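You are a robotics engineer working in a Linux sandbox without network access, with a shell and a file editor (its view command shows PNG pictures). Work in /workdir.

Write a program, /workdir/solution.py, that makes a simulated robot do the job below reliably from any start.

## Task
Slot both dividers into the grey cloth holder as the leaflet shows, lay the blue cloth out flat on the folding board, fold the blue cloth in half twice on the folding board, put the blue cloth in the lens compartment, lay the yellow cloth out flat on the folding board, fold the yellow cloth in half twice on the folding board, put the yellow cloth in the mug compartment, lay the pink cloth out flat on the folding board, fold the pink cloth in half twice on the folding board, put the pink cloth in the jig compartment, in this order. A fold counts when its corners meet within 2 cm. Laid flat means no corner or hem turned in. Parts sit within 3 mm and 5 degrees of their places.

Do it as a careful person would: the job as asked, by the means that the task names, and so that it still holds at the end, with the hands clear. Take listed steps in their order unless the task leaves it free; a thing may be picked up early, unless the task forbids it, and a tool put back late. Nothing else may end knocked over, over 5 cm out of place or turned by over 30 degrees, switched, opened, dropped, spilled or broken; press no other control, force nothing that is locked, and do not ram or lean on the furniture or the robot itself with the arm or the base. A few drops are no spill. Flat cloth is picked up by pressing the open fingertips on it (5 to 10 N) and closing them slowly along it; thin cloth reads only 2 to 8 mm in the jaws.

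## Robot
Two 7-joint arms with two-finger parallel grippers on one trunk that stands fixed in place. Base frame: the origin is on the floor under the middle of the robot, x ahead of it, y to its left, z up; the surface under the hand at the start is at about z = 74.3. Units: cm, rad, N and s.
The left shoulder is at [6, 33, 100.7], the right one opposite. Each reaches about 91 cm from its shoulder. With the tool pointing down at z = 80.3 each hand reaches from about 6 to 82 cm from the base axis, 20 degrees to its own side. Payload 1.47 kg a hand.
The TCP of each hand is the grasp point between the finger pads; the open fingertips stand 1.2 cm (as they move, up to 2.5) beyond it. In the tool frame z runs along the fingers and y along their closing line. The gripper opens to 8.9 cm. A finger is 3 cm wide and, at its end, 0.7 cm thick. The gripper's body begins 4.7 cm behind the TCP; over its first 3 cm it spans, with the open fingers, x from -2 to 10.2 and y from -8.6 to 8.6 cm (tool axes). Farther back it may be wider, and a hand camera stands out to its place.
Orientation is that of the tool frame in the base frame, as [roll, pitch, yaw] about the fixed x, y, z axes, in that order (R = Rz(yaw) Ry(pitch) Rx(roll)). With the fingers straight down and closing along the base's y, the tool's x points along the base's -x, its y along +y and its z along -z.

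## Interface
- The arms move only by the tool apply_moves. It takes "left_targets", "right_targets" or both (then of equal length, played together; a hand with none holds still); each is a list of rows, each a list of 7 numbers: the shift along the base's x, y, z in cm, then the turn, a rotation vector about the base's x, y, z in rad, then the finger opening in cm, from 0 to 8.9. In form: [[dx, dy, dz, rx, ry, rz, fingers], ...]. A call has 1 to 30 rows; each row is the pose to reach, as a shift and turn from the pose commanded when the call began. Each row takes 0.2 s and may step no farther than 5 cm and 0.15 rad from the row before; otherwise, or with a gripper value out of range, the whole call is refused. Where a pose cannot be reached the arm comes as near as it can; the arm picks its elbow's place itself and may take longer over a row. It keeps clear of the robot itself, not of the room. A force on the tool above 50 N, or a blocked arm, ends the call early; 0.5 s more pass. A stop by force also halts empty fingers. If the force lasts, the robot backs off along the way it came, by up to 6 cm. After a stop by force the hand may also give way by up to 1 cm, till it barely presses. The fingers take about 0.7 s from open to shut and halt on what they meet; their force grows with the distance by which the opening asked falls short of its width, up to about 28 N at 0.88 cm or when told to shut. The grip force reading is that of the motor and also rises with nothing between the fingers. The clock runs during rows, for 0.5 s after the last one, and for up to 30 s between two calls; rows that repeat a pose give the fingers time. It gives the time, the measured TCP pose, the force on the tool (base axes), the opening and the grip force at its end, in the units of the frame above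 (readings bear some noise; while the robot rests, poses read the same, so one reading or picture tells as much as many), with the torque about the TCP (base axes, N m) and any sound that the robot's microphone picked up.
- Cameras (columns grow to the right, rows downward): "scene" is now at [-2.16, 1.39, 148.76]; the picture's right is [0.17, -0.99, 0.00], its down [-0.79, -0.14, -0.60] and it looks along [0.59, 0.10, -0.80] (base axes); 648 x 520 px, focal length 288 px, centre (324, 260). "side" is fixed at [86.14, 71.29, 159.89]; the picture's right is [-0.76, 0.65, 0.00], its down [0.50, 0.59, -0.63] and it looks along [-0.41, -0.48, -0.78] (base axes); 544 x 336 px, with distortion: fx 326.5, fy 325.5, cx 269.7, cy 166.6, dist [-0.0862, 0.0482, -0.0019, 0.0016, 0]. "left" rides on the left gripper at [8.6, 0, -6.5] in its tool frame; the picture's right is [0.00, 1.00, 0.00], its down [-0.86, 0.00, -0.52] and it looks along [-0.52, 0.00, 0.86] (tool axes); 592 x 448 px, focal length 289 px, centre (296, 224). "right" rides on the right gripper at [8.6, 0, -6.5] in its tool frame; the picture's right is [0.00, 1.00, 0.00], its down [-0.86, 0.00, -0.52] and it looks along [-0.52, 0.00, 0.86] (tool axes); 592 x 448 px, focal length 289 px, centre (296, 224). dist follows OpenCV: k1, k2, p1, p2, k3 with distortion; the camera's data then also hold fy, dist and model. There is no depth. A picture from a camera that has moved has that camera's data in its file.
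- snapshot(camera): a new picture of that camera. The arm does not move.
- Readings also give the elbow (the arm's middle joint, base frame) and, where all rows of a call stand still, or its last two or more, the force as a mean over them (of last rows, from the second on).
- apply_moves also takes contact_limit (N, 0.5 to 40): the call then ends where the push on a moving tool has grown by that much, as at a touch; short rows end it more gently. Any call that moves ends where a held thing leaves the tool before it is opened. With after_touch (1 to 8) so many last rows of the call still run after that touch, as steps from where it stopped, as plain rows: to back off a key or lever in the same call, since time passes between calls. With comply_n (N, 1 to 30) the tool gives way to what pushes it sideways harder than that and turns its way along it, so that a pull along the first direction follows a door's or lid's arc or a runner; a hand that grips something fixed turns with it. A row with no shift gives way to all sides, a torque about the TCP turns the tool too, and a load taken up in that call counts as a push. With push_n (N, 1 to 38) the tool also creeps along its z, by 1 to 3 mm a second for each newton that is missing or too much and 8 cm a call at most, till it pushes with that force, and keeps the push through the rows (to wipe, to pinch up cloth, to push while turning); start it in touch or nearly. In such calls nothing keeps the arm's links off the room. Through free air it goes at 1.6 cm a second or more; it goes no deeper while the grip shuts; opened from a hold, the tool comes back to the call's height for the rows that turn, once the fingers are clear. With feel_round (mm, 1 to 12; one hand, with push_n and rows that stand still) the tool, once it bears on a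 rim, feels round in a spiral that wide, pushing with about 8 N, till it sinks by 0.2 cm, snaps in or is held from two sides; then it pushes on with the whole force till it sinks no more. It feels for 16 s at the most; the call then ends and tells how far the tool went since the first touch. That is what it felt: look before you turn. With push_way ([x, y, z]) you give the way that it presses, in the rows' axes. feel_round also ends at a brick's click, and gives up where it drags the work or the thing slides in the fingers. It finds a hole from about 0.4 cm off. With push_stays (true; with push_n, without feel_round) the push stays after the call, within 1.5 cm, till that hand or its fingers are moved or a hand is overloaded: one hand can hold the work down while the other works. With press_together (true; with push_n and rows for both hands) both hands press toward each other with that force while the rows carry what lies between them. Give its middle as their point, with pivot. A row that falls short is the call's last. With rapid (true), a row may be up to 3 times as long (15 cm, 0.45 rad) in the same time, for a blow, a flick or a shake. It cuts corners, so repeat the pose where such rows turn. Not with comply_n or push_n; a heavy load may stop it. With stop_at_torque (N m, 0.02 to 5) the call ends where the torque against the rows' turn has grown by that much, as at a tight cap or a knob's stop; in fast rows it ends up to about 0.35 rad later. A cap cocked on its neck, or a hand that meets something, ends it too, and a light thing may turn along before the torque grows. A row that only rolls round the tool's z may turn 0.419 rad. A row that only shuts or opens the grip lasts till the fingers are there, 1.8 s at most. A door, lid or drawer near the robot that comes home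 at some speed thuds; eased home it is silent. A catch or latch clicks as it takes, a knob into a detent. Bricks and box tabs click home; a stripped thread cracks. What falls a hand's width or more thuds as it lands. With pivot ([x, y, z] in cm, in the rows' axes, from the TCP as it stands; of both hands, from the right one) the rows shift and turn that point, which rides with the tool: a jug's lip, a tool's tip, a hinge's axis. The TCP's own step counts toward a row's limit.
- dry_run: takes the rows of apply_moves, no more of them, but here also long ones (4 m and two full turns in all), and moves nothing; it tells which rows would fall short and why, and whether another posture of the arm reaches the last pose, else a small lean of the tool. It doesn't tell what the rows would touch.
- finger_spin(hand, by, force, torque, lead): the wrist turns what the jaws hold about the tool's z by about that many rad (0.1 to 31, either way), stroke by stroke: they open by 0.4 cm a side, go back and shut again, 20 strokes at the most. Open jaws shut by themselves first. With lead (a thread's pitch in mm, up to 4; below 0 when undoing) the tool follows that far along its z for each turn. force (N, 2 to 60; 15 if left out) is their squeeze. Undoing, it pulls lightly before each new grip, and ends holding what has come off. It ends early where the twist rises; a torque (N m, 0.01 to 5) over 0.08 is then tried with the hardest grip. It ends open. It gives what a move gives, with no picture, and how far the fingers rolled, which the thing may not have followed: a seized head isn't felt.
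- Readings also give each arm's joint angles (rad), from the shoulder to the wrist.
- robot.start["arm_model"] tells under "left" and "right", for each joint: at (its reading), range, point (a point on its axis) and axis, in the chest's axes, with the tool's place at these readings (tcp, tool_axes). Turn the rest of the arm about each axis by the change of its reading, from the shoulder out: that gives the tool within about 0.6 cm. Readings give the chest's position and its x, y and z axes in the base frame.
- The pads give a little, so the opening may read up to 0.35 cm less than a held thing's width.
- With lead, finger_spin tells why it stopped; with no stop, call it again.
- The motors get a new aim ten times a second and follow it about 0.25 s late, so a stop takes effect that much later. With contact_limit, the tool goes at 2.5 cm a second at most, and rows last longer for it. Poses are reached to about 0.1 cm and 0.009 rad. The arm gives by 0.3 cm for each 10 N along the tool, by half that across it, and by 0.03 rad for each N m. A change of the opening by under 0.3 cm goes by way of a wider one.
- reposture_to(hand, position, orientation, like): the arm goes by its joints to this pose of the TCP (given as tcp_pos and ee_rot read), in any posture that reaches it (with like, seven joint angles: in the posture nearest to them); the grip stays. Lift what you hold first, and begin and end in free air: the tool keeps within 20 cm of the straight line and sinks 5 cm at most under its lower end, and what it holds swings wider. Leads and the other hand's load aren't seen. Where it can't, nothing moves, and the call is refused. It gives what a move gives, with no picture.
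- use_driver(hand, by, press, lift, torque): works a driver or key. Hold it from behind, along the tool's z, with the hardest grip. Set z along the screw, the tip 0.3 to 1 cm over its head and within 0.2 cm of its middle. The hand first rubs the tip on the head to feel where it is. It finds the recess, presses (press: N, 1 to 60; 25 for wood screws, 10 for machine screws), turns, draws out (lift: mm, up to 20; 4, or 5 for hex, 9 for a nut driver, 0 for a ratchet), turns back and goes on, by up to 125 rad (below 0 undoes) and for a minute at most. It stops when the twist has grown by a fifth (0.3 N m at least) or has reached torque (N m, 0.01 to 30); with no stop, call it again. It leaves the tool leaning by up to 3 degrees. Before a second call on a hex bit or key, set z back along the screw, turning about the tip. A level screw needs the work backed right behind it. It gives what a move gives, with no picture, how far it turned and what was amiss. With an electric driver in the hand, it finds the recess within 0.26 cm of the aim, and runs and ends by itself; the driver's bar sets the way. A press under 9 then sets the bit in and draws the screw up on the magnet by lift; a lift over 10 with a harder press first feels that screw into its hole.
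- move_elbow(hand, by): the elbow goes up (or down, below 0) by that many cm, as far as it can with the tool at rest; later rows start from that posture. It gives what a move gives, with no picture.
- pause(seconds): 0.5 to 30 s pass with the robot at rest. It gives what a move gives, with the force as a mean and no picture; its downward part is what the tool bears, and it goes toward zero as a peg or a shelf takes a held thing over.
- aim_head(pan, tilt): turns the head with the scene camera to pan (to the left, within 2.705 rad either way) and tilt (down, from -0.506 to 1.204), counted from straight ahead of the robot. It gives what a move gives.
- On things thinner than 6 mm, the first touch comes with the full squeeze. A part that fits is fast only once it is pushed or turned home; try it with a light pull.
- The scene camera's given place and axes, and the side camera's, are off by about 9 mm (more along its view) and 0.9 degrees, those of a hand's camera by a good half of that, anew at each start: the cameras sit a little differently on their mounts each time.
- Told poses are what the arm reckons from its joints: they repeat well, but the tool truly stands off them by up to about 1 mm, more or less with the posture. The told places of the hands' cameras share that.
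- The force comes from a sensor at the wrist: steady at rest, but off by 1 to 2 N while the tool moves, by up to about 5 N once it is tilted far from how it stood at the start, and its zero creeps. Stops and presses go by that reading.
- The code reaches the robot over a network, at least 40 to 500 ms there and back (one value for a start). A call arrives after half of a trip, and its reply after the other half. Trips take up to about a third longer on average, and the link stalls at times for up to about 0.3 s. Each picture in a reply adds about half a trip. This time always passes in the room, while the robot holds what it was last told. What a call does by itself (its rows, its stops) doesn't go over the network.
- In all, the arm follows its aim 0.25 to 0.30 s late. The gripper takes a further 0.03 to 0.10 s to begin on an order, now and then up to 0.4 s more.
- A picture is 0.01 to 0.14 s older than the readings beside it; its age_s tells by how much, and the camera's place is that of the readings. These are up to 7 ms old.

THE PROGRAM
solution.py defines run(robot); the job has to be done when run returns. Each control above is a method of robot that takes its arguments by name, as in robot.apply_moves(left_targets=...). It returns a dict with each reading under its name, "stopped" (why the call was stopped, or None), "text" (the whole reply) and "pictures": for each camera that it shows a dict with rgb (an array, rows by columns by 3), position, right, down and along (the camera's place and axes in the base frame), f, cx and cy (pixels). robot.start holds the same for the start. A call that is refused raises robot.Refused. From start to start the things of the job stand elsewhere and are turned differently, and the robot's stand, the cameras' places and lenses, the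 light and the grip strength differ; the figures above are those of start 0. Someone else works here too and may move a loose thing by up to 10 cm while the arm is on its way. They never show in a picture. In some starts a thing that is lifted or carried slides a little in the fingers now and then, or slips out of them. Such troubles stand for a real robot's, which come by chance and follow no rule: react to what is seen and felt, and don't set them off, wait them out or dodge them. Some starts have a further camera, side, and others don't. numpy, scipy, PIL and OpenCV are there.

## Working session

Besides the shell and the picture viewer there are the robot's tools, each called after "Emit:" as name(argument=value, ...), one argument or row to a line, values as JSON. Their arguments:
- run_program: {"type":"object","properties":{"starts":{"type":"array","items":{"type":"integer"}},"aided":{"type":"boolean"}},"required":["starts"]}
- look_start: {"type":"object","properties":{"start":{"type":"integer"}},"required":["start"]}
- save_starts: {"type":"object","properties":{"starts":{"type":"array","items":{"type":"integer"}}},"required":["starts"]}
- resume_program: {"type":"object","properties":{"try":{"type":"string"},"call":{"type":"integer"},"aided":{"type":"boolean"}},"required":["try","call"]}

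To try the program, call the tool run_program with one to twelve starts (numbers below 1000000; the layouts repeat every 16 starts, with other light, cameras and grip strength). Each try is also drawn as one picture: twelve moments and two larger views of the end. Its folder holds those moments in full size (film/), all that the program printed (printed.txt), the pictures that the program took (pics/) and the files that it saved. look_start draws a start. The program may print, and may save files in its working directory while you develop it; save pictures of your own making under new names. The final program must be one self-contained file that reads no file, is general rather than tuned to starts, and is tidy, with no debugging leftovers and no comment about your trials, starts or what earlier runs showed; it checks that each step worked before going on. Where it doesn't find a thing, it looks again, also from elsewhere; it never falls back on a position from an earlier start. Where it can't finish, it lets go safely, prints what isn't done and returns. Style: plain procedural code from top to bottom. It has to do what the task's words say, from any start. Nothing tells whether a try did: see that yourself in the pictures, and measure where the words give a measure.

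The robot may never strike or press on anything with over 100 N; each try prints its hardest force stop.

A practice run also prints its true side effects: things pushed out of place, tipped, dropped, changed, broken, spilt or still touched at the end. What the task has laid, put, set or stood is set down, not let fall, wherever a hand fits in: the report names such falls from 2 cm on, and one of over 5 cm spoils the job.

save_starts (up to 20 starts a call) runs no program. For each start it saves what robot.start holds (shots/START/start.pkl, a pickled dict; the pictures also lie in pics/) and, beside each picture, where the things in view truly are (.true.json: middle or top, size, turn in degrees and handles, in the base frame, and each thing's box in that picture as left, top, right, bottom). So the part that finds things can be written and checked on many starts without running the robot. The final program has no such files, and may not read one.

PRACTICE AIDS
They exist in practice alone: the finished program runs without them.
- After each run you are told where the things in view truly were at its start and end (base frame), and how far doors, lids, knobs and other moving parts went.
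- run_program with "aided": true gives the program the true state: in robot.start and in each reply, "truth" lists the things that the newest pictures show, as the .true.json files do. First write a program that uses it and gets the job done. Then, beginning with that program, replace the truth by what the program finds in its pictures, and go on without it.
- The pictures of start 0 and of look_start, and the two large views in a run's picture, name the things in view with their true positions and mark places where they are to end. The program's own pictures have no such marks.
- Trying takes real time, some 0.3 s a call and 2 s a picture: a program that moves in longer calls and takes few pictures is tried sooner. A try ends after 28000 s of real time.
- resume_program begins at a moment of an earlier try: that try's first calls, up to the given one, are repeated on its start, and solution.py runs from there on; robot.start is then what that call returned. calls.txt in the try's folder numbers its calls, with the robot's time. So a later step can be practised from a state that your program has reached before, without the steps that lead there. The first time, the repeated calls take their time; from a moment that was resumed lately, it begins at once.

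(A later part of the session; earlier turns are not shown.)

```bash
cd /workdir && cat src/50_cloth.py | head -c 29000
```

```text
# ---------------------------------------------------------------- finding and gripping cloth

V = {}  #D


def on_board(job, xy):
    """Board coordinates of a point or of points."""
    return (np.asarray(xy)[..., :2] - job["board"][:2]) @ np.column_stack(
        [heading(job["board"][3]), heading(job["board"][3] + np.pi / 2)])


def board_point(job, x, y):
    return from_frame(job["board"], [x, y, 0])[:2]


def holder_gap(job, xy):
    """How far a point lies outside the holder."""
    return np.abs(into_frame(job["holder"], [*xy[:2], 0])[:2]).max() - HOLDER / 2


def ground(job, xy):
    """The height of the board or the table at a point."""
    return job["board"][2] if np.abs(on_board(job, xy)).max() < BOARD / 2 + 1 else job["table"]


def nearer_hand(job, xy):
    """The hand on whose side of the board a point lies; on the board, the one that reaches it better."""
    aside = on_board(job, xy)[1]
    if abs(aside) > BOARD / 2:
        return "left" if aside > 0 else "right"
    return min(HANDS, key=lambda h: abs(np.linalg.norm(xy[:2] - job["shoulder"][h][:2]) - 47))


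def seen_whole(view, outline, z):
    """True if neither the picture's border nor the open fingers cut the outline."""
    pixels = project(view, np.column_stack([outline, np.full(len(outline), z)]))
    aside, low = ((pixels - [view["cx"], view["cy"]]) / view["f"]).T
    return in_picture(view, pixels, 4).all() and not np.any((low > 0.13) & (np.abs(aside) > 0.3))


def find_cloth(job, colour, place=None, height=46.0, above=0.2):
    """The cloth's outline, from a close look at where it should be, or else wherever it is."""
    z = job["board"][2] + above

    def finder(view):
        return cloth_outline(view, colour, z)

    for _ in range(5):
        if place is None:
            park(job)
            outline = head_search(job, finder)
            if outline is None:
                outline = hand_search(job, finder, from_frame(job["board"], SEARCH_PLACES))
            if outline is None:
                break
        else:
            hand = nearer_hand(job, place)
            park(job, [OTHER[hand]])
            view = look_at(job, hand, [*place, z], height)
            untwist(job, hand)
            outline = finder(view)
            if outline is not None and seen_whole(view, outline, z):
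                others = (cloth_outline(view, other, z) for other in LABELS if other != colour)
                job["others"] = [other for other in others if other is not None]
                return outline
            height = min(height + 6, 58)
        place = None if outline is None else (outline.min(axis=0) + outline.max(axis=0)) / 2
    raise Unfinished("it is not to be seen")


def still_there(job, hand, colour, outline):
    """True if the cloth round the waiting hand lies as the outline says."""
    view = look(job, hand)
    q = job["pose"][hand]
    middle = q[:2] + heading(q[3])
    points = level_grid(middle - 6, middle + 6, job["board"][2] + 0.4, 1)
    share, seen = resample(view, cloth_share(view, colour), points)
    seen &= project(view, points)[..., 1] < view["cy"] + 0.1 * view["f"]
    depths = np.array([depth_in(outline, point) for point in points[seen]])
    return np.sum(((share[seen] > 0.5) != (depths > 0)) & (np.abs(depths) > 1.0)) < 5


def leaning_along(job, hand, q):
    """The pose, leaning as far as the arm needs, but so that both fingertips stay at one height."""
    way = heading(q[3]) * np.sign(np.cos(q[3] - azimuth(job, hand, q)))
    leant = [changed(q, lean=q[4:6] + lean * way) for lean in np.arange(0, 0.3, 0.03)]
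    return next((p for p in leant if stretch(job, hand, p) < ARM_LENGTH - 1.2), None)


def reaching(job, hand, q):
    leant = leaning_along(job, hand, q)
    return within_reach(job, hand, q) if leant is None else leant


def work_fingers(job, hand, openings, drift, force):
    """Go through these openings while pressing down; the hand shifts by the drift for each cm that they grow."""
    rows = [[*(w - job["opening"][hand]) * np.append(drift, 0), 0, 0, 0, w] for w in openings]
    send(job, {hand: rows}, push_n=force, push_way=DOWN)


def holds_cloth(job, hands):
    return all(0.02 < job["reply"][h + "_opening"] < 2.2 for h in hands)


def hover(job, grips):
    """Bring the open hands over their grips."""
    return move(job, {h: reaching(job, h, changed(q, by=(0, 0, 10))) for h, q in grips.items()}, hold=1)


def pinch(job, hand, grip, drift):
    """Press the open fingers on the cloth and shut them. True if they then hold some."""
    above = 4.5 if holder_gap(job, grip) > 2 else 8
    if not move(job, {hand: changed(reaching(job, hand, grip), by=(0, 0, above))}):
        return False
    touch_down(job, hand, grip[2] - 1.0, step=0.4)
    work_fingers(job, hand, np.clip(np.arange(grip[6] + 1, -2, -0.5), 0, grip[6]), drift, 5.5)
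    return holds_cloth(job, [hand])


def holding_pose(job, hand, xy, z, yaw, lean):
    """The shut pose whose lowest point is at this height."""
    q = reaching(job, hand, pose(xy, z, yaw, lean))
    return changed(q, by=(0, 0, np.abs(tool_axes(q)[2, :2]) @ (FINGER / 2, 0.7)))


def let_cloth_go(job, hands, opening=4.5):
    """Open the fingers just clear of what is under them and take the hands up."""
    rise(job, hands, job["board"][2] + 0.8)
    move(job, {h: changed(commanded(job, h), opening=max(opening, job["opening"][h])) for h in hands}, hold=3)
    clear_cloth(job, hands)


def clear_cloth(job, hands):
    rise(job, hands, job["board"][2] + 5, step=1.5)
    rise(job, hands, job["board"][2] + 11)


def set_down(job, poses, force):
    """Bring the fingertips down on the cloth at these poses. True if the hands got there."""
    if not (hover(job, poses) and move(job, {h: changed(q, by=(0, 0, 2.5)) for h, q in poses.items()})):
        return False
    for hand, q in poses.items():
        touch_down(job, hand, q[2] - 1.8, force, step=0.4)
    return True


def pin_down(job, hand):
    set_fingers(job, [hand], job["opening"][hand], 3, push_n=9, push_way=DOWN, push_stays=True)


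def slide(job, ways):
    """Press the fingertips on the cloth at their first poses and slide it along through the others."""
    ways = {h: [reaching(job, h, q) for q in way] for h, way in ways.items()}
    park(job, [h for h in HANDS if h not in ways])
    if set_down(job, {h: way[0] for h, way in ways.items()}, 4):
        ways = {h: [changed(q, z=job["pose"][h][2]) for q in way[:1] * 3 + way] for h, way in ways.items()}
        move(job, ways, step=1.0, turn=0.1, hold=1, push_n=6, push_way=DOWN)
    clear_cloth(job, ways)


def shove(job, point, along, goal, turn):
    """Slide and turn the cloth under one hand, with its open fingertips one behind the other along a direction."""
    hand = nearer_hand(job, goal)
    yaw = wrapped(along + np.pi / 2, azimuth(job, hand, goal) - turn / 2, np.pi)
    first = pose(point, job["board"][2], yaw, opening=8.5)
    slide(job, {hand: [first, changed(first, xy=goal, yaw=yaw + turn)]})


def stroke(job, hand, pin, start, end):
    """Pin the cloth under the other hand and wipe over it lightly, easing off at the end so that it doesn't snap back."""
    yaw = wrapped(bearing(end - start) - SIDE[hand] * np.pi / 2, job["board"][3])
    if set_down(job, {h: reaching(job, h, pose(xy, ground(job, xy), yaw)) for h, xy in ((OTHER[hand], pin), (hand, start))}, 2):
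        pin_down(job, OTHER[hand])
        way = [changed(job["pose"][hand], xy=xy) for xy in (start, end, end - 0.3 * unit(end - start))]
        move(job, {hand: way}, step=max(np.linalg.norm(end - start) / 24, 0.3), push_n=2.5, push_way=DOWN)
        mark(job, DBG["colour"], "stroked")  #D
    clear_cloth(job, HANDS)


def room_on(job, outline, direction):
    """How far one can go from the middle of the cloth while staying well on it and on the board."""
    middle = middle_of(outline)
    return next(r for r in np.arange(0, BOARD, 0.5) if depth_in(outline, middle + r * direction) < 2.5
                or np.abs(on_board(job, middle + r * direction)).max() > BOARD / 2 - 1.5)


def swivel(job, outline, turn):
    """Turn the cloth and bring it to the middle of the board, under both hands if there is room for them."""
    farthest = ((outline - middle_of(outline)) @ heading(job["board"][3] - turn)).max()
    centre, parts = board_point(job, min(CLOTH / 2 - farthest, 0), 0), int(abs(turn) / 1.9) + 1
    turn /= parts
    for _ in range(parts):
        middle = middle_of(outline)
        yaws = job["board"][3] - turn / 2 + (0.95 - abs(turn) / 2) * np.linspace(-1, 1, 7)
        yaw = max(yaws, key=lambda a: sum(room_on(job, outline, outer_side(h, a)) for h in HANDS))
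        room = {h: min(room_on(job, outline, outer_side(h, yaw)), 12) for h in HANDS}
        if sum(room.values()) < HANDS_APART + 2:
            shove(job, middle, yaw + np.pi / 2, centre, turn)
        else:
            slide(job, {h: [pose(middle + t * (centre - middle) + room[h] * outer_side(h, yaw + t * turn),
                                 job["board"][2], yaw + t * turn) for t in np.linspace(0, 1, 13)] for h in HANDS})
        outline = centre + (outline - middle) @ np.array([heading(turn), heading(turn + np.pi / 2)])


# ---------------------------------------------------------------- laying a cloth out

def grab(job, hand, outline, point):
    """Pinch a crumpled cloth just inside a corner of its outline. True if it is held."""
    around = outline[np.linalg.norm(outline - point, axis=1) < 7].mean(axis=0)
    inward = bearing(0.8 * around + 0.2 * middle_of(outline) - point)
    xy = point + 3.6 * heading(inward)
    grip = pose(xy, ground(job, xy), wrapped(inward + np.pi / 2, azimuth(job, hand, xy), np.pi), opening=4.0)
    park(job, [OTHER[hand]])
    if hover(job, {hand: grip}) and pinch(job, hand, grip, (0, 0)):
        mark(job, DBG["colour"], "pinched")  #D
        return True
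    let_cloth_go(job, [hand])
    return False


def drag(job, hand, way, turn):
    """Pull the held cloth along points (x, y, height) of the board, turning the hand, and smooth the pinch out."""
    yaws = job["pose"][hand][3] + turn * np.minimum(np.linspace(0, 1.5, len(way)), 1)
    points = from_frame(job["board"], way)
    if move(job, {hand: [reaching(job, hand, pose(p, p[2], yaw)) for p, yaw in zip(points, yaws)]}, step=2.2):
        closing = outer_side(hand, yaws[-1])
        touch_down(job, hand, job["table"] - 0.3)
        work_fingers(job, hand, [0.7] * 3 + list(np.arange(0.7, 5, 0.35)) + [4.5],
                     closing * np.sign(closing @ (points[-1] - points[-2])[:2]) / 2, 5)
    let_cloth_go(job, [hand])


def apart_from_others(job, point):
    """How far a point is from the other cloths, including what may be hidden of them."""
    return min((-depth_in(cv2.convexHull(o.astype(np.float32)), point) for o in job["others"]), default=99.0)


def leading_point(job, outline, towards, attempt):
    """A point of the outline by which to pull the cloth that way: a corner if there is one, away from other cloths."""
    middle = middle_of(outline)
    choice = [(c["place"], c["flaw"]) for c in corners_of(outline)] + [(point, 1.7) for point in outline[::25]]
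    costs = [flaw - 2.5 * unit(point - middle) @ unit(towards) + max(9 - apart_from_others(job, point), 0) / 2
             for point, flaw in choice]
    return choice[np.argsort(costs)[attempt // 2 % 3]][0]


def fetch_cloth(job, outline, attempt):
    """Drag a cloth from the table on to the board, which also pulls it open."""
    middle = middle_of(outline)
    hand = nearer_hand(job, middle)
    side = SIDE[hand]
    point = leading_point(job, outline, heading(job["board"][3] - side * 2.0), attempt)
    if grab(job, hand, outline, point):
        x, y = on_board(job, job["pose"][hand])
        way = [(x, y - side, 1.2), (min(x, 6), min(y * side - 3, 18) * side, 1.2), (7, 10 * side, 1.2),
               (7, 4 * side, 1.2), (-1, -4 * side, 1.2), (-7.5, -10.5 * side, 1.1)]
        drag(job, hand, way, wrapped(job["board"][3] - side * 2.36 - bearing(point - middle)))


def pull_open(job, outline, attempt):
    """Draw a corner of a bunched cloth out as far as the board allows, having made room for that."""
    middle = middle_of(outline)
    point = leading_point(job, outline, heading(2.4 * attempt), 0)
    way = on_board(job, point) - on_board(job, middle)
    end = 12 * way / np.abs(way).max()
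    shift = board_point(job, *-0.45 * end) - middle
    shove(job, middle, bearing(point - middle), middle + shift, 0)
    hand = nearer_hand(job, job["board"])
    if grab(job, hand, outline + shift, point + shift):
        start = on_board(job, job["pose"][hand])
        drag(job, hand, [(*start, 2), (*(start + end) / 2, 3), (*end, 1.2)], 0)


def wall_gap(job, xy):
    """How far a point is from the holder's walls and from the dividers that are in it."""
    local = np.abs(into_frame(job["holder"], [*xy[:2], 0])[:2])
    return max(holder_gap(job, xy), min(*local[:job["slotted"]], *HOLDER / 2 - local))


def free_spot(job, outline):
    """Where a cloth that lies in or on the holder can be pinched clear of the walls, and the hand's yaw for it."""
    middle = middle_of(outline)
    choice = [middle + share * (point - middle) for share in (0, 0.3, 0.6) for point in outline[::40]]
    xy = max(choice, key=lambda p: min(wall_gap(job, p), 6) + min(depth_in(outline, p), 2.5))
    return xy, max(job["holder"][3] + np.array([0, np.pi / 2]),
                   key=lambda a: min(wall_gap(job, xy + 3 * outer_side(h, a)) for h in HANDS))


def lift_out(job, xy, leading):
    """Pinch a cloth in the holder and lay it on the board without turning it, moving in the leading direction."""
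    hand = nearer_hand(job, xy)
    grip = pose(xy, ground(job, xy), wrapped(leading, azimuth(job, hand, xy), np.pi), opening=4.5)
    park(job, [OTHER[hand]])
    if hover(job, {hand: grip}) and pinch(job, hand, grip, (0, 0)):
        mark(job, DBG["colour"], "pinched")  #D
        start, way = on_board(job, xy), heading(leading - job["board"][3])
        course = [(*start - 4 * way, 9), (*start - 4 * way, HANG + 3)]
        drag(job, hand, course + [(*x * way, z) for x, z in ((-6, HANG + 3), (-6, 12), (0, 6), (7, 1.8))], 0)
    else:
        let_cloth_go(job, [hand])


def hook(job, hand, point, inward, thickest):
    """Pin the cloth with one finger and sweep the other in over its edge, lower each time.

    True once it catches something that is no thicker than this."""
    xy = point + 1.4 * heading(inward)
    grip = pose(xy, ground(job, xy), wrapped(inward + np.pi / 2, azimuth(job, hand, xy), np.pi), opening=5.6)
    park(job, [OTHER[hand]])
    hover(job, {hand: grip})
    for roll in (0.14, 0.1, 0.07, 0.045, 0.02, 0, -0.03):
        if pinch(job, hand, changed(grip, lean=-roll * heading(inward)), -heading(inward) / 2):
            V["roll"] = roll; mark(job, DBG["colour"], "hooked")  #D
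            if job["reply"][hand + "_opening"] < thickest:
                return True
            work_fingers(job, hand, np.arange(1, 5.7, 0.4), -heading(inward) / 2, 4)
            break
        rise(job, [hand], grip[2] + 3)
    clear_cloth(job, [hand])
    return False


def point_on_side(outline, side, share):
    a, b = edge_towards(quadrangle(outline), side)[:2]
    return outline[np.linalg.norm(outline - (a + share * (b - a)), axis=1).argmin()]


def peel(job, colour, side, layers=1, share=0.5):
    """Open a fold: make room, hook the upper layers at a share of one side and turn them back across the cloth."""
    outline = find_cloth(job, colour, job["board"][:2])
    mark(job, colour, "peel")  #D
    middle, way = middle_of(outline), heading(side - job["board"][3])
    end = -12.5 * way
    shift = (board_point(job, *-end) - point_on_side(outline, side, share)) @ heading(side)
    shove(job, middle, side + np.pi / 2, board_point(job, *(on_board(job, middle) @ way + shift) * way), 0)
    hand = nearer_hand(job, job["board"])
    for aside, thickest in ((0, 0.3 * layers), (0.17, 0.3 * layers), (-0.17, 2)):
        outline = find_cloth(job, colour, job["board"][:2])
        if hook(job, hand, point_on_side(outline, side, share + aside), side + np.pi, thickest):
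            start = on_board(job, job["pose"][hand])
            height = np.linalg.norm(end - start) / 3
            course = (0.02, 2), (0.3, height), (0.6, height), (1, 1.3)
            drag(job, hand, [(*start + t * (end - start), z) for t, z in course], 0)
            return


def hem_grips(job, ends):
    """Both hands' grips at the ends of a hem, and how far apart they are once shut.

    The fingers close along the hem, or aslant as far as it takes to keep the hands apart."""
    span, inward = np.linalg.norm(ends[1] - ends[0]), bearing(ends[1] - ends[0]) + np.pi / 2
    along = np.clip((span - HANDS_APART) / 2, INSET, BITE)
    across = np.sqrt(BITE ** 2 + INSET ** 2 - along ** 2)
    slant = np.pi / 2 * (BITE - along) / (BITE - INSET)
    grips = {}
    for hand, corner in zip(("right", "left"), ends):
        yaw = wrapped(inward + np.pi, job["board"][3]) + SIDE[hand] * slant
        xy = corner + across * heading(inward) + along * heading(inward + SIDE[hand] * np.pi / 2)
        grips[hand] = pose(xy + 2 * outer_side(hand, yaw), ground(job, xy), yaw, opening=4.0)
    return grips, span - 2 * along


def outer_side(hand, yaw):
    """The direction from the inner finger to the outer one, of a hand that holds a hem."""
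    return heading(yaw + SIDE[hand] * np.pi / 2)


def take_hem(job, colour, outline, grips):
    """Pinch the cloth with each hand, the inner finger staying put, and raise it a little. Unless both hold it, it is let go."""
    if not (hover(job, grips) and all(still_there(job, h, colour, outline) for h in HANDS)):
        return False
    for hand, grip in grips.items():
        for _ in range(2):
            if pinch(job, hand, grip, outer_side(hand, grip[3]) / 2):
                break
            rise(job, [hand], grip[2] + 5.5)
    if holds_cloth(job, HANDS):
        mark(job, colour, "pinched")  #D
        back = -heading(np.mean([job["pose"][h][3] for h in HANDS]))
        move(job, {h: changed(job["pose"][h], by=(*2 * back, 4)) for h in HANDS}, step=1.5)
        if holds_cloth(job, HANDS):
            return True
        move(job, {h: changed(job["pose"][h], by=-2 * back, z=grips[h][2] + 1) for h in HANDS}, step=1.5)
    let_cloth_go(job, HANDS)
    return False


def draw_out(job, apart, course, lean=0.0):
    """Lift the hem that the hands hold, set it square across the board and take it along a course of (x, height)."""
    outward = np.mean([job["pose"][h][3] for h in HANDS])
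    rising = min(job["pose"][h][2] for h in HANDS) < job["board"][2] + 10
    ways = {}
    for hand in HANDS:
        q = job["pose"][hand]
        points = from_frame(job["board"], [(x, SIDE[hand] * apart / 2, z) for x, z in course])
        way = [changed(q, by=-4 * heading(outward), z=job["board"][2] + 12)] if rising else []
        way += [pose(p, p[2], q[3] + job["board"][3] - outward, lean * heading(job["board"][3])) for p in points]
        ways[hand] = [reaching(job, hand, p) for p in way]
    if not move(job, ways, step=2.2):
        move(job, {h: ways[h][-1:] for h in HANDS}, step=2.2)


def shake(job):
    """Swing the cloth that hangs from both hands to and fro, so that its creases fall open."""
    rows = [[*x * heading(job["board"][3]), 0, 0, 0, 0, 0] for x in (3, 6, 0, -6, 0, 6, 0, -6, 0, 4, 0, -2, 0, 0, 0, 0)]
    mark(job, DBG["colour"], "hang")  #D
    send(job, {h: rows for h in HANDS}, rapid=True)
    mark(job, DBG["colour"], "shaken")  #D


def pull_pleat(job, hand, first):
    """Open the fingers on the cloth, the inner one staying put, and ease off so that it doesn't snap back."""
    openings = [first] * 3 + list(np.arange(first, 4.65, 0.35)) + [4.6, 4.2]
    work_fingers(job, hand, openings, outer_side(hand, job["pose"][hand][3]) / 2, 3)


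def steer_hem(job, middle, yaw, apart, course):
    """Take the held hem near its place, by stages of (slack, distance before the place, height, step)."""
    for slack, back, height, step in course:
        places = {h: middle + (apart - slack) / 2 * outer_side(h, yaw) - back * heading(yaw) for h in HANDS}
        yaws = {h: job["pose"][h][3] + yaw - np.mean([job["pose"][g][3] for g in HANDS]) for h in HANDS}
        move(job, {h: holding_pose(job, h, places[h], job["board"][2] + height, yaws[h], -0.03 * outer_side(h, yaws[h]))
                   for h in HANDS}, step=step)
        mark(job, DBG["colour"], "steer %.1f %.1f" % (slack, back))  #D


def lay_hem(job, middle, yaw, apart, height, pulls):
    """Set the pinches down with their flaps trailing outward. In turn one hand pins the cloth, the other flattens it."""
    steer_hem(job, middle, yaw, apart, [(0, 0.3, height + 1.4, 0.9), (1.6, 0, height + 0.5, 0.4), (0, 0, height + 0.35, 0.4)])
    mark(job, DBG["colour"], "held")  #D
    for hand in HANDS:
        touch_down(job, hand, job["table"] - 0.3)
    for first, hand in zip((0.7, 0.7, 2.4, 2.4), pulls):
        pin_down(job, OTHER[hand])
        if job["opening"][hand] > first:
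            lifted = changed(job["pose"][hand], by=(0, 0, 1.6))
            closer = changed(lifted, by=(first - lifted[6]) / 2 * outer_side(hand, lifted[3]), opening=first)
            move(job, {hand: [lifted, lifted, closer, closer, changed(closer, by=(0, 0, -1.3))]}, step=0.8)
            touch_down(job, hand, job["table"] - 0.3, force=2)
        pull_pleat(job, hand, first)
        mark(job, DBG["colour"], "pull %s %d" % (hand, first))  #D
    mark(job, DBG["colour"], "open")  #D
    clear_cloth(job, HANDS)


def tauten(job, apart, spare):
    """Hold the cloth up and draw the hands apart by the spare length, or till its hem is taut. How far apart they are then."""
    pulls = []
    for width in np.linspace(apart, apart + spare, round(spare / 0.7) + 1):
        draw_out(job, width, [(-8, HANG + 5)])
        pulls.append(sum(-outer_side(h, job["board"][3]) @ job["reply"][h + "_wrist_force"][:2] for h in HANDS))
        if pulls[-1] > min(pulls) + 3:
            draw_out(job, apart, [(-8, HANG + 5)])
            break
        apart = width
    V["pulls"] = rnd(pulls); V["spare"] = rnd(spare); mark(job, DBG["colour"], "taut")  #D
    return apart


def spread(job, apart, spare):
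    """Shake the held cloth out, wipe its lower end up over the table's edge and draw it out flat over the board."""
    front, end = job["front"], CLOTH / 2 - 3
    room = min(np.linalg.norm(board_point(job, front, 0) - job["shoulder"][h][:2]) - 12.5 for h in HANDS)
    behind, apart = front - np.clip(room, 0, 5), tauten(job, apart, spare)
    shake(job)
    draw_out(job, apart, [(behind, HANG + 4), (behind, HANG), (behind + 2, HANG - 8)], -0.2)
    draw_out(job, apart, [(front + 7, HANG - 8), (front + 13, HANG - 6), (end - 5, 6), (end - 1.5, 2.5)])
    lay_hem(job, board_point(job, end, 0), job["board"][3], apart, 0, HANDS * 2)


def turn_to_far_side(job, edge):
    """The turn of the cloth that would make this edge its far one."""
    return wrapped(job["board"][3] + np.pi / 2 - bearing(edge["ends"][1] - edge["ends"][0]))


def in_both_hands_reach(job, edge):
    corners = on_board(job, edge["ends"])
    return (abs(turn_to_far_side(job, edge)) < 0.75 and np.abs(corners[:, 0]).max() < BOARD / 2 + 1
            and min(apart_from_others(job, corner) for corner in edge["ends"]) > 2
            and min(holder_gap(job, corner) for corner in edge["ends"]) > 3)


def best_edge(job, outline, favour, whim):
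    """The edge by which to spread the cloth, or None. One within reach has a favour; so has one that runs along the whim."""
    return min(edges_of(outline), default=None,
               key=lambda edge: edge["flaw"] + 0.05 * abs(turn_to_far_side(job, edge))
               - favour * in_both_hands_reach(job, edge) - whim @ unit(edge["ends"][1] - edge["ends"][0]))


def lay_out(job, colour, folded):
    """Work on the cloth, which may have been folded before, till it lies flat and square on the board. Its outline then."""
    spreads = turns = near_misses = stalls = widest = 0
    for attempt in range(60):
        outline = find_cloth(job, colour, job["board"][:2] if folded or attempt else None)
        middle, area = middle_of(outline), area_of(outline) / CLOTH ** 2
        flat = lies_flat(outline, np.clip(near_misses / 6 - 0.3, 0, 1))
        near_misses += lies_flat(outline, 1)
        if area > min(widest + 0.04, 0.8):
            widest, stalls = area, 0
        favour = 3 if flat or turns else 0.2 if not spreads else -1 if area > 0.85 else -3
        edge = best_edge(job, outline, favour, 0.3 * stalls * heading(2.4 * attempt))
        if holder_gap(job, middle) <= 2:
            mark(job, colour, "unfold")  #D
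            lift_out(job, *free_spot(job, outline))
        elif np.abs(on_board(job, middle)).max() > BOARD / 2:
            mark(job, colour, "fetch")  #D
            fetch_cloth(job, outline, attempt)
        elif stalls > 3 and area < 0.55 or folded and fills(outline, (CLOTH, CLOTH / 2 - 0.5), 2.6):
            peel(job, colour, job["board"][3])
            widest = spreads = turns = 0
        elif edge is None or turns > 2 or stalls > 4:
            mark(job, colour, "pull")  #D
            pull_open(job, outline, attempt)
            spreads, stalls, turns = 0, (stalls + 1) % 6, 0
        elif not in_both_hands_reach(job, edge) or flat and np.abs(on_board(job, outline)).max() > BOARD / 2:
            mark(job, colour, "turn%.1f" % turn_to_far_side(job, edge))  #D
            swivel(job, outline, turn_to_far_side(job, edge))
            spreads, turns = 0, turns + 1
        elif flat:
            mark(job, colour, "end")  #D
            return outline
        else:
            mark(job, colour, "spread")  #D
            grips, apart = hem_grips(job, edge["ends"])
            if take_hem(job, colour, outline, grips):
                spread(job, apart - 0.4, max(CLOTH - edge["span"], 0))
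            spreads, stalls, turns = spreads + 1, stalls + 1, 0
    raise Unfinished("it would not lie flat")
```

```bash
cd /workdir && cat src/50_cloth.py | tail -c +29001; cat src/60_fold.py
```

```text
# ---------------------------------------------------------------- folding and stowing

def corner_in_view(job, hand, colour, guess, outward):
    """The tip of the corner that points that way near a place, or else the middle of the board."""
    view = look(job, hand)
    points = level_grid(guess - 7, guess + 7, job["board"][2] + 0.4, 10)
    covered = cv2.medianBlur(resample(view, cloth_share(view, colour), points)[0], 3) > 0.5
    found = points[covered, :2]
    return found[(found @ heading(outward)).argmax()] if len(found) else job["board"][:2]


def lower_hem(job, colour, leeway):
    """The middle and yaw of the hem ahead of the hands, and the hand at its flatter end. None if it is curled or askew."""
    forward = job["board"][3]
    ends = {h: corner_in_view(job, h, colour, board_point(job, 7, SIDE[h] * CLOTH / 2), forward + SIDE[h] * np.pi / 4)
            for h in HANDS}
    V.update(seen_left=rnd(ends["left"] - job["board"][:2]), seen_right=rnd(ends["right"] - job["board"][:2])); mark(job, colour, "servo" if job["pose"]["left"][2] > 79 else "servo2")  #D
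    hem = ends["left"] - ends["right"]
    slack, askew = max(CLOTH - 0.5 - np.linalg.norm(hem), 0), wrapped(bearing(hem) - np.pi / 2 - forward)
    if slack > 1.4 + leeway or abs(askew) > 0.11 + 0.03 * leeway:
        return None
    neat = "left" if askew < 0 else "right"
    middle = (ends["left"] + ends["right"]) / 2 - min(slack / 2, 13 * abs(askew)) * outer_side(neat, forward)
    return middle, forward + 1.35 * askew + 0.01 - 0.015 * SIDE[neat], neat


def corners_at(job, colour, outline, direction):
    """The layers' corners, from a close look at the folded cloth's corner that points this way."""
    corner = max(quadrangle(outline), key=lambda point: point @ heading(direction))
    place = np.append(corner, job["board"][2] + 0.7)
    tag, DBG["tag"] = DBG["tag"], "c %s %s %.3f %.3f %.3f" % (DBG["stage"], colour, *corner, direction)  #D
    found = layer_corners(look_at(job, nearer_hand(job, middle_of(outline)), place, 19), colour, place, direction)
    DBG["tag"] = tag; V["gap"] = rnd(gap_between(found)); V["tips"] = rnd([p - job["board"][:2] for p in found]); mark(job, colour, "gap")  #D
    return found


def allowed_gap(attempt):
    """How far apart the corners of a fold may be seen to lie. The first attempts are held to more than is asked."""
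    return min(1.85 + 0.05 * attempt, 2)


def match_corners(job, colour, middle, yaw, neat):
    """Stroke the strip's top corners out to where they belong on the lower ones. True if they then meet."""
    outward = {h: outer_side(h, yaw) for h in HANDS}
    for strokes_left in (2, 1, 0):
        stacks = {h: layer_corners(look(job, h), colour, np.append(middle + (CLOTH / 2 - 1) * outward[h], job["board"][2] + 0.4),
                                   yaw + SIDE[h] * np.pi / 4) for h in HANDS}
        V["stacks"] = [rnd([p - job["board"][:2] for p in stacks[h]]) for h in HANDS]; V["neat"] = neat; mark(job, colour, "match")  #D
        if not all(stacks.values()):
            return False
        short = {h: max((stacks[h] - stacks[h][0]) @ outward[h]) - CREEP * (h == neat) for h in HANDS}
        hand = max(HANDS, key=short.get)
        if short[hand] < 0.55 or not strokes_left:
            break
        start = stacks[hand][0] - 0.9 * outward[hand] - INSET * heading(yaw)
        stroke(job, hand, start - 19 * outward[hand], start, start + (short[hand] + 0.3) * outward[hand])
    return all(gap_between(found) < 1.9 and np.ptp(np.dot(found, heading(yaw))) < 1.4 for found in stacks.values())


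def fold_once(job, colour, outline, attempt):
    """Lift the flat cloth by its far corners, lay its lower half down and bring those corners back on to its end.

    Gives the side of the strip's neater end, 1 for left and -1 for right, or None if the fold did not come out well."""
    forward = job["board"][3]
    grips, apart = hem_grips(job, edge_towards(quadrangle(outline), forward)[:2])
    apart += 0.3 * (CLOTH - 2 * BITE - apart)
    if not take_hem(job, colour, outline, grips):
        return None
    draw_out(job, apart, [(4, HANG + 4), (15, HANG + 4), (15, HANG - 1), (7, HANG - 5.5), (-8, 7), (-5, 10.5), (-2, 10), (1, 6)])
    hem = lower_hem(job, colour, min(attempt / 2, 1))
    if hem is None or not holds_cloth(job, HANDS):
        spread(job, apart, 0)
        swivel(job, find_cloth(job, colour, job["board"][:2]), np.pi / (1 + attempt % 2))      # curling corners are better held
        return None
    steer_hem(job, *hem[:2], apart, [(0, INSET + 1.5, 2.8, 1.5), (0, INSET + 0.3, 1.7, 0.7)])
    middle, yaw, neat = lower_hem(job, colour, 1) or hem
    lay_hem(job, middle - (INSET - 0.6) * heading(yaw) - 0.1 * outer_side(neat, yaw), yaw, apart, 0.35, [OTHER[neat], neat])
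    met = match_corners(job, colour, middle, yaw, neat)
    mark(job, colour, "end")  #D
    if met:
        return SIDE[neat]
    stage("U", colour)  #D
    peel(job, colour, forward)
    return None


def unfold(job, colour, hems, side):
    """Open a cloth on the board that is folded twice, from this side, and has its four hems in a direction."""
    stage("U", colour)  #D
    forward, outline = job["board"][3], find_cloth(job, colour, job["board"][:2])
    if np.abs(on_board(job, middle_of(outline))).max() < BOARD / 2:
        a, b = edge_towards(quadrangle(outline), hems)[:2]
        shove(job, middle_of(outline), bearing(b - a), job["board"][:2], wrapped(forward + np.pi / 2 - bearing(b - a)))
        peel(job, colour, forward - side * np.pi / 2, 2, 0.5 + 0.15 * side)
        peel(job, colour, forward)


def rolled(hold, xy, z, roll, opening=0.0):
    """The pose with the lower fingertip at a place and the fingers pointing forward by the roll.

    A hold tells which way is forward, to which side the camera stands out and how far the wrist leans to the left."""
    forward, side, pitch = hold
    turn = Rotation.from_euler("xyz", [-pitch, -roll, forward]).as_matrix()
    middle = np.append(xy, z) + turn @ [np.sign(roll) * opening / 2, 0, -drawn_back(opening)]
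    return pose_of(middle, turn @ tool_axes(pose(xy, z, side * np.pi / 2)), forward + side * np.pi / 2, opening)


def scoop(job, hand, point, hold, depth, thickness):
    """Grip the cloth flat where it hangs over the table's edge: one finger lifts it from below, the other shuts on it.

    True if what the fingers then hold is within a range of thickness."""
    corner = FINGER / 2 * np.sin(hold[2])
    under = min(job["front"] - on_board(job, point)[0] - 0.3 - corner * np.sin(SCOOP_ROLL), 0.6 * depth)
    room, tight = np.clip(point[0] - PLATFORM - 3, 0, 1), max(PLATFORM + 2.9 - point[0], 0)
    way_in = [(7, 6), (tight - 0.4, 3), (tight - 0.9, 1.2)]
    way_under = [(tight - 0.45, -0.3), (tight + 0.55 - room, -2.1 - 0.3 * room), (under - 0.05, -2.2 - 0.7 * room)]
    way_up = [(under, 0.6), (depth - 0.4, 0.9)]

    def take(course, opening=7.9, **options):
        way = [rolled(hold, point + x * heading(hold[0]), job["table"] + corner + z,
                      SCOOP_ROLL - 0.11 * (1 - room) * (z < 0), opening) for x, z in course]
        return move(job, {hand: way}, **options)

    park(job, [OTHER[hand]])
    if take(way_in[:2]):
        under_cloth = take(way_in[2:] + way_under, step=0.5, contact_limit=8) or job["pose"][hand][2] < job["table"] + 1
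        for _ in range(3 * (under_cloth and take(way_up, step=0.5, contact_limit=8))):
            take([(depth, 1.0)], 0, step=0.4, hold=3)
            mark(job, DBG["colour"], "pinched")  #D
            if job["reply"][hand + "_opening"] < thickness[0]:
                break
            if job["reply"][hand + "_opening"] < thickness[1]:
                return True
            take([(depth - 0.2, 1.4)], 2.4, step=0.3, hold=2)       # a hem that stands on edge props the fingers apart
        take(way_up[1:] * int(under_cloth) + way_in[:0:-1], step=0.5)
    take(way_in[:1])
    return False


def grip_at_edge(job, hand, colour, outline, side, aside, share, hold, layers):
    """Turn one side of the cloth to the robot, slide it out over the table's edge and grip it at a share of its length.

    Gives the cloth's corners, with the two that droop reckoned from the far ones, and the depth of the grip, or None."""
    order = [0, 1, 2, 3] if side < 0 else [1, 0, 3, 2]
    a, b, c, d = edge_towards(quadrangle(outline), job["board"][3] + side * np.pi / 2)[order]
    lengths = np.linalg.norm([a - d, b - c], axis=1)
    lengthwise, misses = layers == 2, 0
    inside = 12.0 if lengthwise else 7.2
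    for _ in range(10):
        depth = SCOOP_DEPTH + 0.1 * layers * (misses > 0)
        thickness = (0.1125 - 0.008 * misses) * layers - 0.075, 0.31 + 0.06 * layers + 0.15 * misses
        overhang = min(2.2 + 0.35 * (misses > 0), board_point(job, job["front"], aside)[0] - PLATFORM - 2.9)
        goal = board_point(job, job["front"] - overhang + inside, aside)
        outward = bearing(a + b - c - d) if lengthwise else bearing(c - d) + side * np.pi / 2
        turn = wrapped(job["board"][3] + np.pi - outward)
        point = (a + b) / 2 + ((b - a) @ heading(outward) / 4 - inside) * heading(outward)
        log("@edge", rnd(turn), rnd(goal - point), rnd(on_board(job, [a, b, c, d]), 1))  #D
        if abs(turn) > 0.04 * layers or np.any(np.abs(on_board(job, goal) - on_board(job, point)) > (0.35, 1.8)):
            shove(job, point, outward + (not lengthwise) * np.pi / 2, goal, turn)
        elif V.update(fig=rnd(on_board(job, [a, b, c, d])), misses=misses) or mark(job, colour, "ready"): pass  #D
        elif scoop(job, hand, a + share * (b - a), hold, depth, thickness):
            return a, b, c, d, depth
        else:
            misses += 1
        outline = find_cloth(job, colour, goal + (lengths[0] / 2 - inside) * heading(job["board"][3]), 42, 0.2 * layers)
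        mark(job, colour, "shoved")  #D
        a, b, c, d = edge_towards(quadrangle(outline), job["board"][3] + np.pi)[order]
        if np.abs(np.linalg.norm([a - d, b - c], axis=1) - lengths).max() > 3.5:
            break
        a, b = d + lengths[0] * unit(a - d), c + lengths[1] * unit(b - c)
    return None


def carry(job, hand, way, step, hold=0):
    """Move the hand with the cloth in it. If that is lost on the way, the hand opens and goes up."""
    move(job, {hand: way}, step=step, hold=hold)
    if holds_cloth(job, [hand]):
        return True
    let_cloth_go(job, [hand])
    return False


def slip_out(job, hand, goal, hold, z, roll, travel):
    """Raise the upper finger and draw the lower one out from under the edge."""
    back = -np.sign(roll) * heading(hold[0])
    mark(job, DBG["colour"], "held")  #D
    move(job, {hand: rolled(hold, goal, z, roll, 2.4)}, step=0.3, hold=2)
    move(job, {hand: [rolled(hold, goal + travel * back, z + 0.3, roll * 0.7, 2.4),
                      rolled(hold, goal + (travel + 0.4) * back, z + 5, roll * 0.5, 2.4)]}, step=0.8)
    mark(job, DBG["colour"], "out")  #D


def pin_and_open(job, hand, goal, hold, floor):
    """Hold the cloth down with the upper finger and take the lower one away, so that it drags no layer along."""
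    move(job, {hand: rolled(hold, goal, floor + 0.9, 0.26)}, step=0.5)
    touch_down(job, hand, floor - 0.3)
    mark(job, DBG["colour"], "held")  #D
    z, ahead = job["pose"][hand][2], heading(hold[0])
    way = [rolled(hold, goal + (0.2 - w) * ahead, z - 0.3 * w / (w + 0.7), 0.3 / (w + 0.7), w) for w in (0.5, 0.5, 0.5, 1.2, 1.9, 2.6)]
    move(job, {hand: way}, step=0.2, hold=2)
    mark(job, DBG["colour"], "pinned")  #D
    move(job, {hand: [changed(way[-1], by=(0, 0, 1)), changed(way[-1], by=(*-0.8 * ahead, 5))]}, step=0.8)
    mark(job, DBG["colour"], "out")  #D


def pat(job, hand, point, outward):
    """Press the edge of a cloth down with the shut fingers, coming from inside so that it can't turn in."""
    yaw = job["pose"][hand][3]
    course = [(4.5, 7), (4.5, 3.4), (2.2, 2.4), (1.5, 1.5)]
    move(job, {hand: [holding_pose(job, hand, point - x * heading(outward), job["board"][2] + z, yaw, (0, 0))
                      for x, z in course]}, step=1.5)
    touch_down(job, hand, job["board"][2], step=0.4)
    mark(job, DBG["colour"], "pat")  #D
    clear_cloth(job, [hand])


def midline(job):
    """Where the robot's middle lies across the board."""
    return on_board(job, np.mean(list(job["shoulder"].values()), axis=0))[1]


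def fold_again(job, colour, side, attempt):
    """Take the strip's end of this side at the table's edge and lay it on the other end. The outline then, or None."""
    forward, ahead = job["board"][3], heading(job["board"][3])
    outline = find_cloth(job, colour, job["board"][:2], 38, 0.4)
    aside = np.clip(midline(job) + 8, -8, 8)
    hold = forward, -1, np.clip((midline(job) - aside - 2) / 60, 0, 0.6)
    share, low, roll = 0.55, 1.8 + FINGER / 2 * np.sin(hold[2]), -0.4
    grip = fills(outline, (CLOTH, CLOTH / 2), 3.6) and grip_at_edge(job, "left", colour, outline, side, aside, share, hold, 2)
    if not grip:
        return None
    a, b, c, d, depth = grip
    point = a + share * (b - a)
    start, spare = point + depth * ahead, np.linalg.norm(c - b) - CLOTH
    goal = c + (point - b) - (depth + 0.2 + spare / 2 + 1.8 * (point - b) @ ahead) * ahead
    arc = [rolled(hold, start + (goal - start) * (t / 2 + (1 - np.cos(np.pi * t)) / 4),
                  job["board"][2] + low - 0.9 * (1 - t) + 8.3 * np.sin(np.pi * t), SCOOP_ROLL + t * (roll - SCOOP_ROLL))
           for t in np.linspace(0, 1, 13)[1:]]
    if not carry(job, "left", arc[:6], 1.6):
        return None
    stack = forward + side * np.pi / 4
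    lowest = corner_in_view(job, "left", colour, c, stack)
    V["lowest"] = rnd(lowest - job["board"][:2]); mark(job, colour, "apex")  #D
    slid = np.clip((lowest - c) @ ahead, -1.2, 0.5) * ahead
    if not carry(job, "left", [changed(q, by=slid) for q in arc[6:]], 1.6):
        return None
    slip_out(job, "left", goal + slid, hold, job["board"][2] + low, roll, depth + 0.5)
    pat(job, "left", c + slid + 1.7 * unit(d - c), forward)
    outline = find_cloth(job, colour, (c + d) / 2 - CLOTH / 4 * ahead, 30, 0.8)
    V["fig"] = rnd(on_board(job, quadrangle(outline))); mark(job, colour, "end")  #D
    if fills(outline, (CLOTH / 2 + 0.5, CLOTH / 2 + 0.5), 2.8):
        found = corners_at(job, colour, outline, stack)
        V["gap"] = rnd(gap_between(found + [c + slid])); mark(job, colour, "gap")  #D
        if found and gap_between(found + [c + slid]) < allowed_gap(attempt):
            return outline
    unfold(job, colour, forward + side * np.pi / 2, side)
    return None


def stow(job, colour, outline, side, attempt):
    """Take the folded cloth by its hems, tip it up, and tip it down again in its compartment. True if it lies there."""
    forward, centre = job["board"][3], from_frame(job["holder"], LABELS[colour])[:2]
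    floor = job["board"][2] + HOLDER_FLOOR
    aside = min(max(midline(job) - 3, -8), midline(job) + 8) if midline(job) < 12 else midline(job) - 7
    hold, share, low, roll = (forward, 1, 0), 0.78, 1.25, 0.42
    grip = grip_at_edge(job, "right", colour, outline, side, aside, share, hold, 4)
    if grip is None:
        unfold(job, colour, forward + np.pi, side)
        return False
    a, b, _, _, depth = grip
    point, hang, angles = a + share * (b - a), CLOTH / 2 - 0.3 - depth, np.linspace(0, np.pi / 2, 6)
    up = [rolled(hold, point + (depth + 0.9 * hang * (1 - np.cos(t))) * heading(forward),
                 floor + 1 + hang * np.sin(t), SCOOP_ROLL - 0.15 * t) for t in angles[1:]]
    cramped = np.linalg.norm(centre - job["shoulder"]["right"][:2]) < 50 or centre[0] < PLATFORM + 30
    hold = wrapped(job["holder"][3], forward, np.pi / 2) - cramped * np.pi / 2, 1, 0
    ahead, spine = heading(hold[0]), heading(hold[0] - side * np.pi / 2)
    goal = centre + (depth - 5.3) * ahead - 3.4 * spine
    down = [rolled(hold, goal + 0.9 * hang * (1 - np.cos(t)) * ahead, floor + low + (hang + 1 - low) * np.sin(t),
                   roll - 0.15 * t) for t in angles[::-1]]
    down = [within_reach(job, "right", q) for q in [changed(down[0], by=(*-3 * ahead, z)) for z in (9, 2.5)] + down]
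    if not (carry(job, "right", up + [changed(up[-1], by=(0, 0, 9))], 1.6) and carry(job, "right", down[:1], 2.5, 2)
            and not mark(job, colour, "up")  #D
            and carry(job, "right", down[1:], 1.2)):
        return False
    pin_and_open(job, "right", goal, hold, floor)
    pat(job, "right", centre - 6.2 * ahead - 5.0 * spine, hold[0] + np.pi)
    outline = find_cloth(job, colour, centre, 30, 0.8)
    V["fig"] = rnd(on_board(job, quadrangle(outline))); mark(job, colour, "end")  #D
    if np.linalg.norm(middle_of(outline) - centre) < 2.5 and 0.2 < area_of(outline) / CLOTH ** 2 < 0.33:
        gap = gap_between(corners_at(job, colour, outline, bearing(-ahead - spine)))
        if gap < allowed_gap(attempt) and (gap > 0.25 or attempt > 3):       # a lone corner may hide any others
            return True
    stage("U", colour); mark(job, colour, "unfold")  #D
    lift_out(job, point_on_side(outline, bearing(spine), 0.5) - 2.8 * spine, bearing(spine))
    unfold(job, colour, bearing(-ahead), side)
    return False
```

```bash
cd /workdir && cat t23.py; echo ------; cat t24.py; echo -----; cat off.py; echo ----; cat exp/c3.py; echo ----; cat exp/e28.py; cat mk.sh; cat ed.py; ls runs/055_start237 | head -50
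```

```text
from off import *
ims=[]
for n in (17,18):
    p=load(f'runs/055_start237/p{n:03d}.pkl'); s=colourfulness(p,'green')
    ims+=[p['rgb'],np.dstack([np.clip(s*400,0,255)]*2+[255*(s>.3)]).astype(np.uint8)]
    print(find_divider(p,'green',78.8,1.5),find_divider(p,'green',78.8,5),[cv2.minAreaRect(o.astype(np.float32)) for o in divider_outlines(p,'green',78.8,20)])
mont([i[60:330] for i in ims[2:]],'view/a.png',2,1)
------
from off import *
import glob
for d in sorted(glob.glob('runs/05[45]_*')):
    p=load(d+'/p017.pkl'); print(d[5:],{h:np.round(m,3).tolist() for h,m in p['mount'].items() if h=='right'},np.round(p['known']['board'],2)[2:].tolist(),[round(max(cv2.minAreaRect(o.astype(np.float32))[1]),1) for o in divider_outlines(p,'green',78.8,5)])
-----
"""offline helpers: loads src/*.py into this namespace"""
import glob,pickle,os,sys,re
exec(''.join(open(f).read() for f in sorted(glob.glob('/workdir/src/*.py'))))
from mont import mont
np.set_printoptions(precision=2,suppress=True,linewidth=200)
def load(f):
    p=pickle.load(open(f,'rb')); p['rgb']=cv2.imdecode(p['rgb'],1); p['file']=f
    T=p.get('truth'); p['T']={t['name']:t for t in (T['things'] if isinstance(T,dict) else T or [])}
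    return mounted(p,p['mount'])
def loadall(d): return [load(f) for f in sorted(glob.glob(d+'/p[0-9]*.pkl'))]
def runs(n): return sorted(glob.glob(f'/workdir/runs/{int(n):03d}_*'),key=lambda d:int(re.findall(r'start(\d+)',d)[0]))
def up(im):
    """level grid image (x cols, y rows) -> robot's view (x up, y left), BGR"""
    im=im.swapaxes(0,1)[::-1,::-1]
    return np.ascontiguousarray(im[...,::-1]) if im.ndim==3 else cv2.cvtColor(np.ascontiguousarray(im),cv2.COLOR_GRAY2BGR)
def label(im,t,y=14): cv2.putText(im,str(t),(3,y),0,0.45,(0,0,0),3); cv2.putText(im,str(t),(3,y),0,0.45,(0,255,255),1); return im
def pic(p): return label(np.ascontiguousarray(p['rgb'][::-1,::-1,::-1] if p['camera']!='scene' else p['rgb'][...,::-1]),f"{p['file'][-17:-4]} {p['tag']}")
----
import os, json
START = int(os.getcwd().split("start")[-1].split("_")[0]) if "start" in os.getcwd() else 0
def mark(job, c, tag):
    t = truth(c + " cloth")
    if t is None: return
    with open("marks.jsonl", "a") as f:
        f.write(json.dumps(dict(start=START, c=c, round=DBG.get("round", 0), call=DBG["calls"], pic=DBG["n"], stage=DBG.get("stage"), tag=tag, K=rnd(np.array(t["own_corners"]) - job["board"][:3]), open=t["lies_open"], top=round(t["top_z"] - 74.3, 1),
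            hands={h: rnd(job["pose"][h][:3] - job["board"][:3]) + [job["reply"][h + "_opening"]] for h in HANDS}, V=V, t=job["reply"]["time"])) + "\n")
def snap(job, hands, tag):
    old = DBG.get("tag"); DBG["tag"] = "z " + tag
    for h in hands: photo(job, h)
    DBG["tag"] = old
def stage(name, c):
    DBG["stage"] = name; DBG["colour"] = c; DBG["tag"] = name + " " + c
def closeup(job, hand, c, xy, tag):
    old = DBG.get("tag"); DBG["tag"] = "c " + tag + " " + c
    look_at(job, hand, [*xy, job["board"][2]], 19)
    DBG["tag"] = old
def corners(c): return np.array(truth(c + " cloth")["own_corners"])[:, :2]
----
END = 2300
def variants(job, colour, n): pass
_find_cloth = find_cloth
def find_cloth(job, *a):
    if job["reply"]["time"] > END: raise Unfinished("time")
    return _find_cloth(job, *a)
_allowed = allowed_gap
def allowed_gap(attempt):
    return 0 if DBG["colour"] == "pink" and DBG["stage"] == "S" else _allowed(attempt)
#!/bin/bash
cd /workdir; cat src/*.py exp/dbg.py "$@" > solution.py; python3 -m py_compile solution.py; python3 undefined.py solution.py; date
import re,glob
def sub(name, new):
    for path in glob.glob('/workdir/src/*.py'):
        s=open(path).read()
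        m=re.search(r'^def '+name+r'\(.*?(?=^def |^# -----|\Z)', s, re.S|re.M)
        if m:
            open(path,'w').write(s[:m.start()]+(new.strip('\n')+'\n\n\n' if new.strip() else '')+s[m.end():]); return
    raise KeyError(name)
def rep(old, new):
    hits=[p for p in glob.glob('/workdir/src/*.py') for _ in range(open(p).read().count(old))]
    assert len(hits)==1,(old,hits)
    s=open(hits[0]).read(); open(hits[0],'w').write(s.replace(old,new))
calls.txt
film
film.png
log.txt
p001.pkl
p002.pkl
p003.pkl
p004.pkl
p005.pkl
p006.pkl
p007.pkl
p008.pkl
p009.pkl
p010.pkl
p011.pkl
p012.pkl
p013.pkl
p014.pkl
p015.pkl
p016.pkl
p017.pkl
p018.pkl
p019.pkl
p020.pkl
p021.pkl
p022.pkl
p023.pkl
p024.pkl
p025.pkl
p026.pkl
p027.pkl
p028.pkl
p029.pkl
p030.pkl
p031.pkl
p032.pkl
p033.pkl
p034.pkl
p035.pkl
p036.pkl
p037.pkl
p038.pkl
p039.pkl
p040.pkl
p041.pkl
p042.pkl
p043.pkl
p044.pkl
p045.pkl
p046.pkl
```

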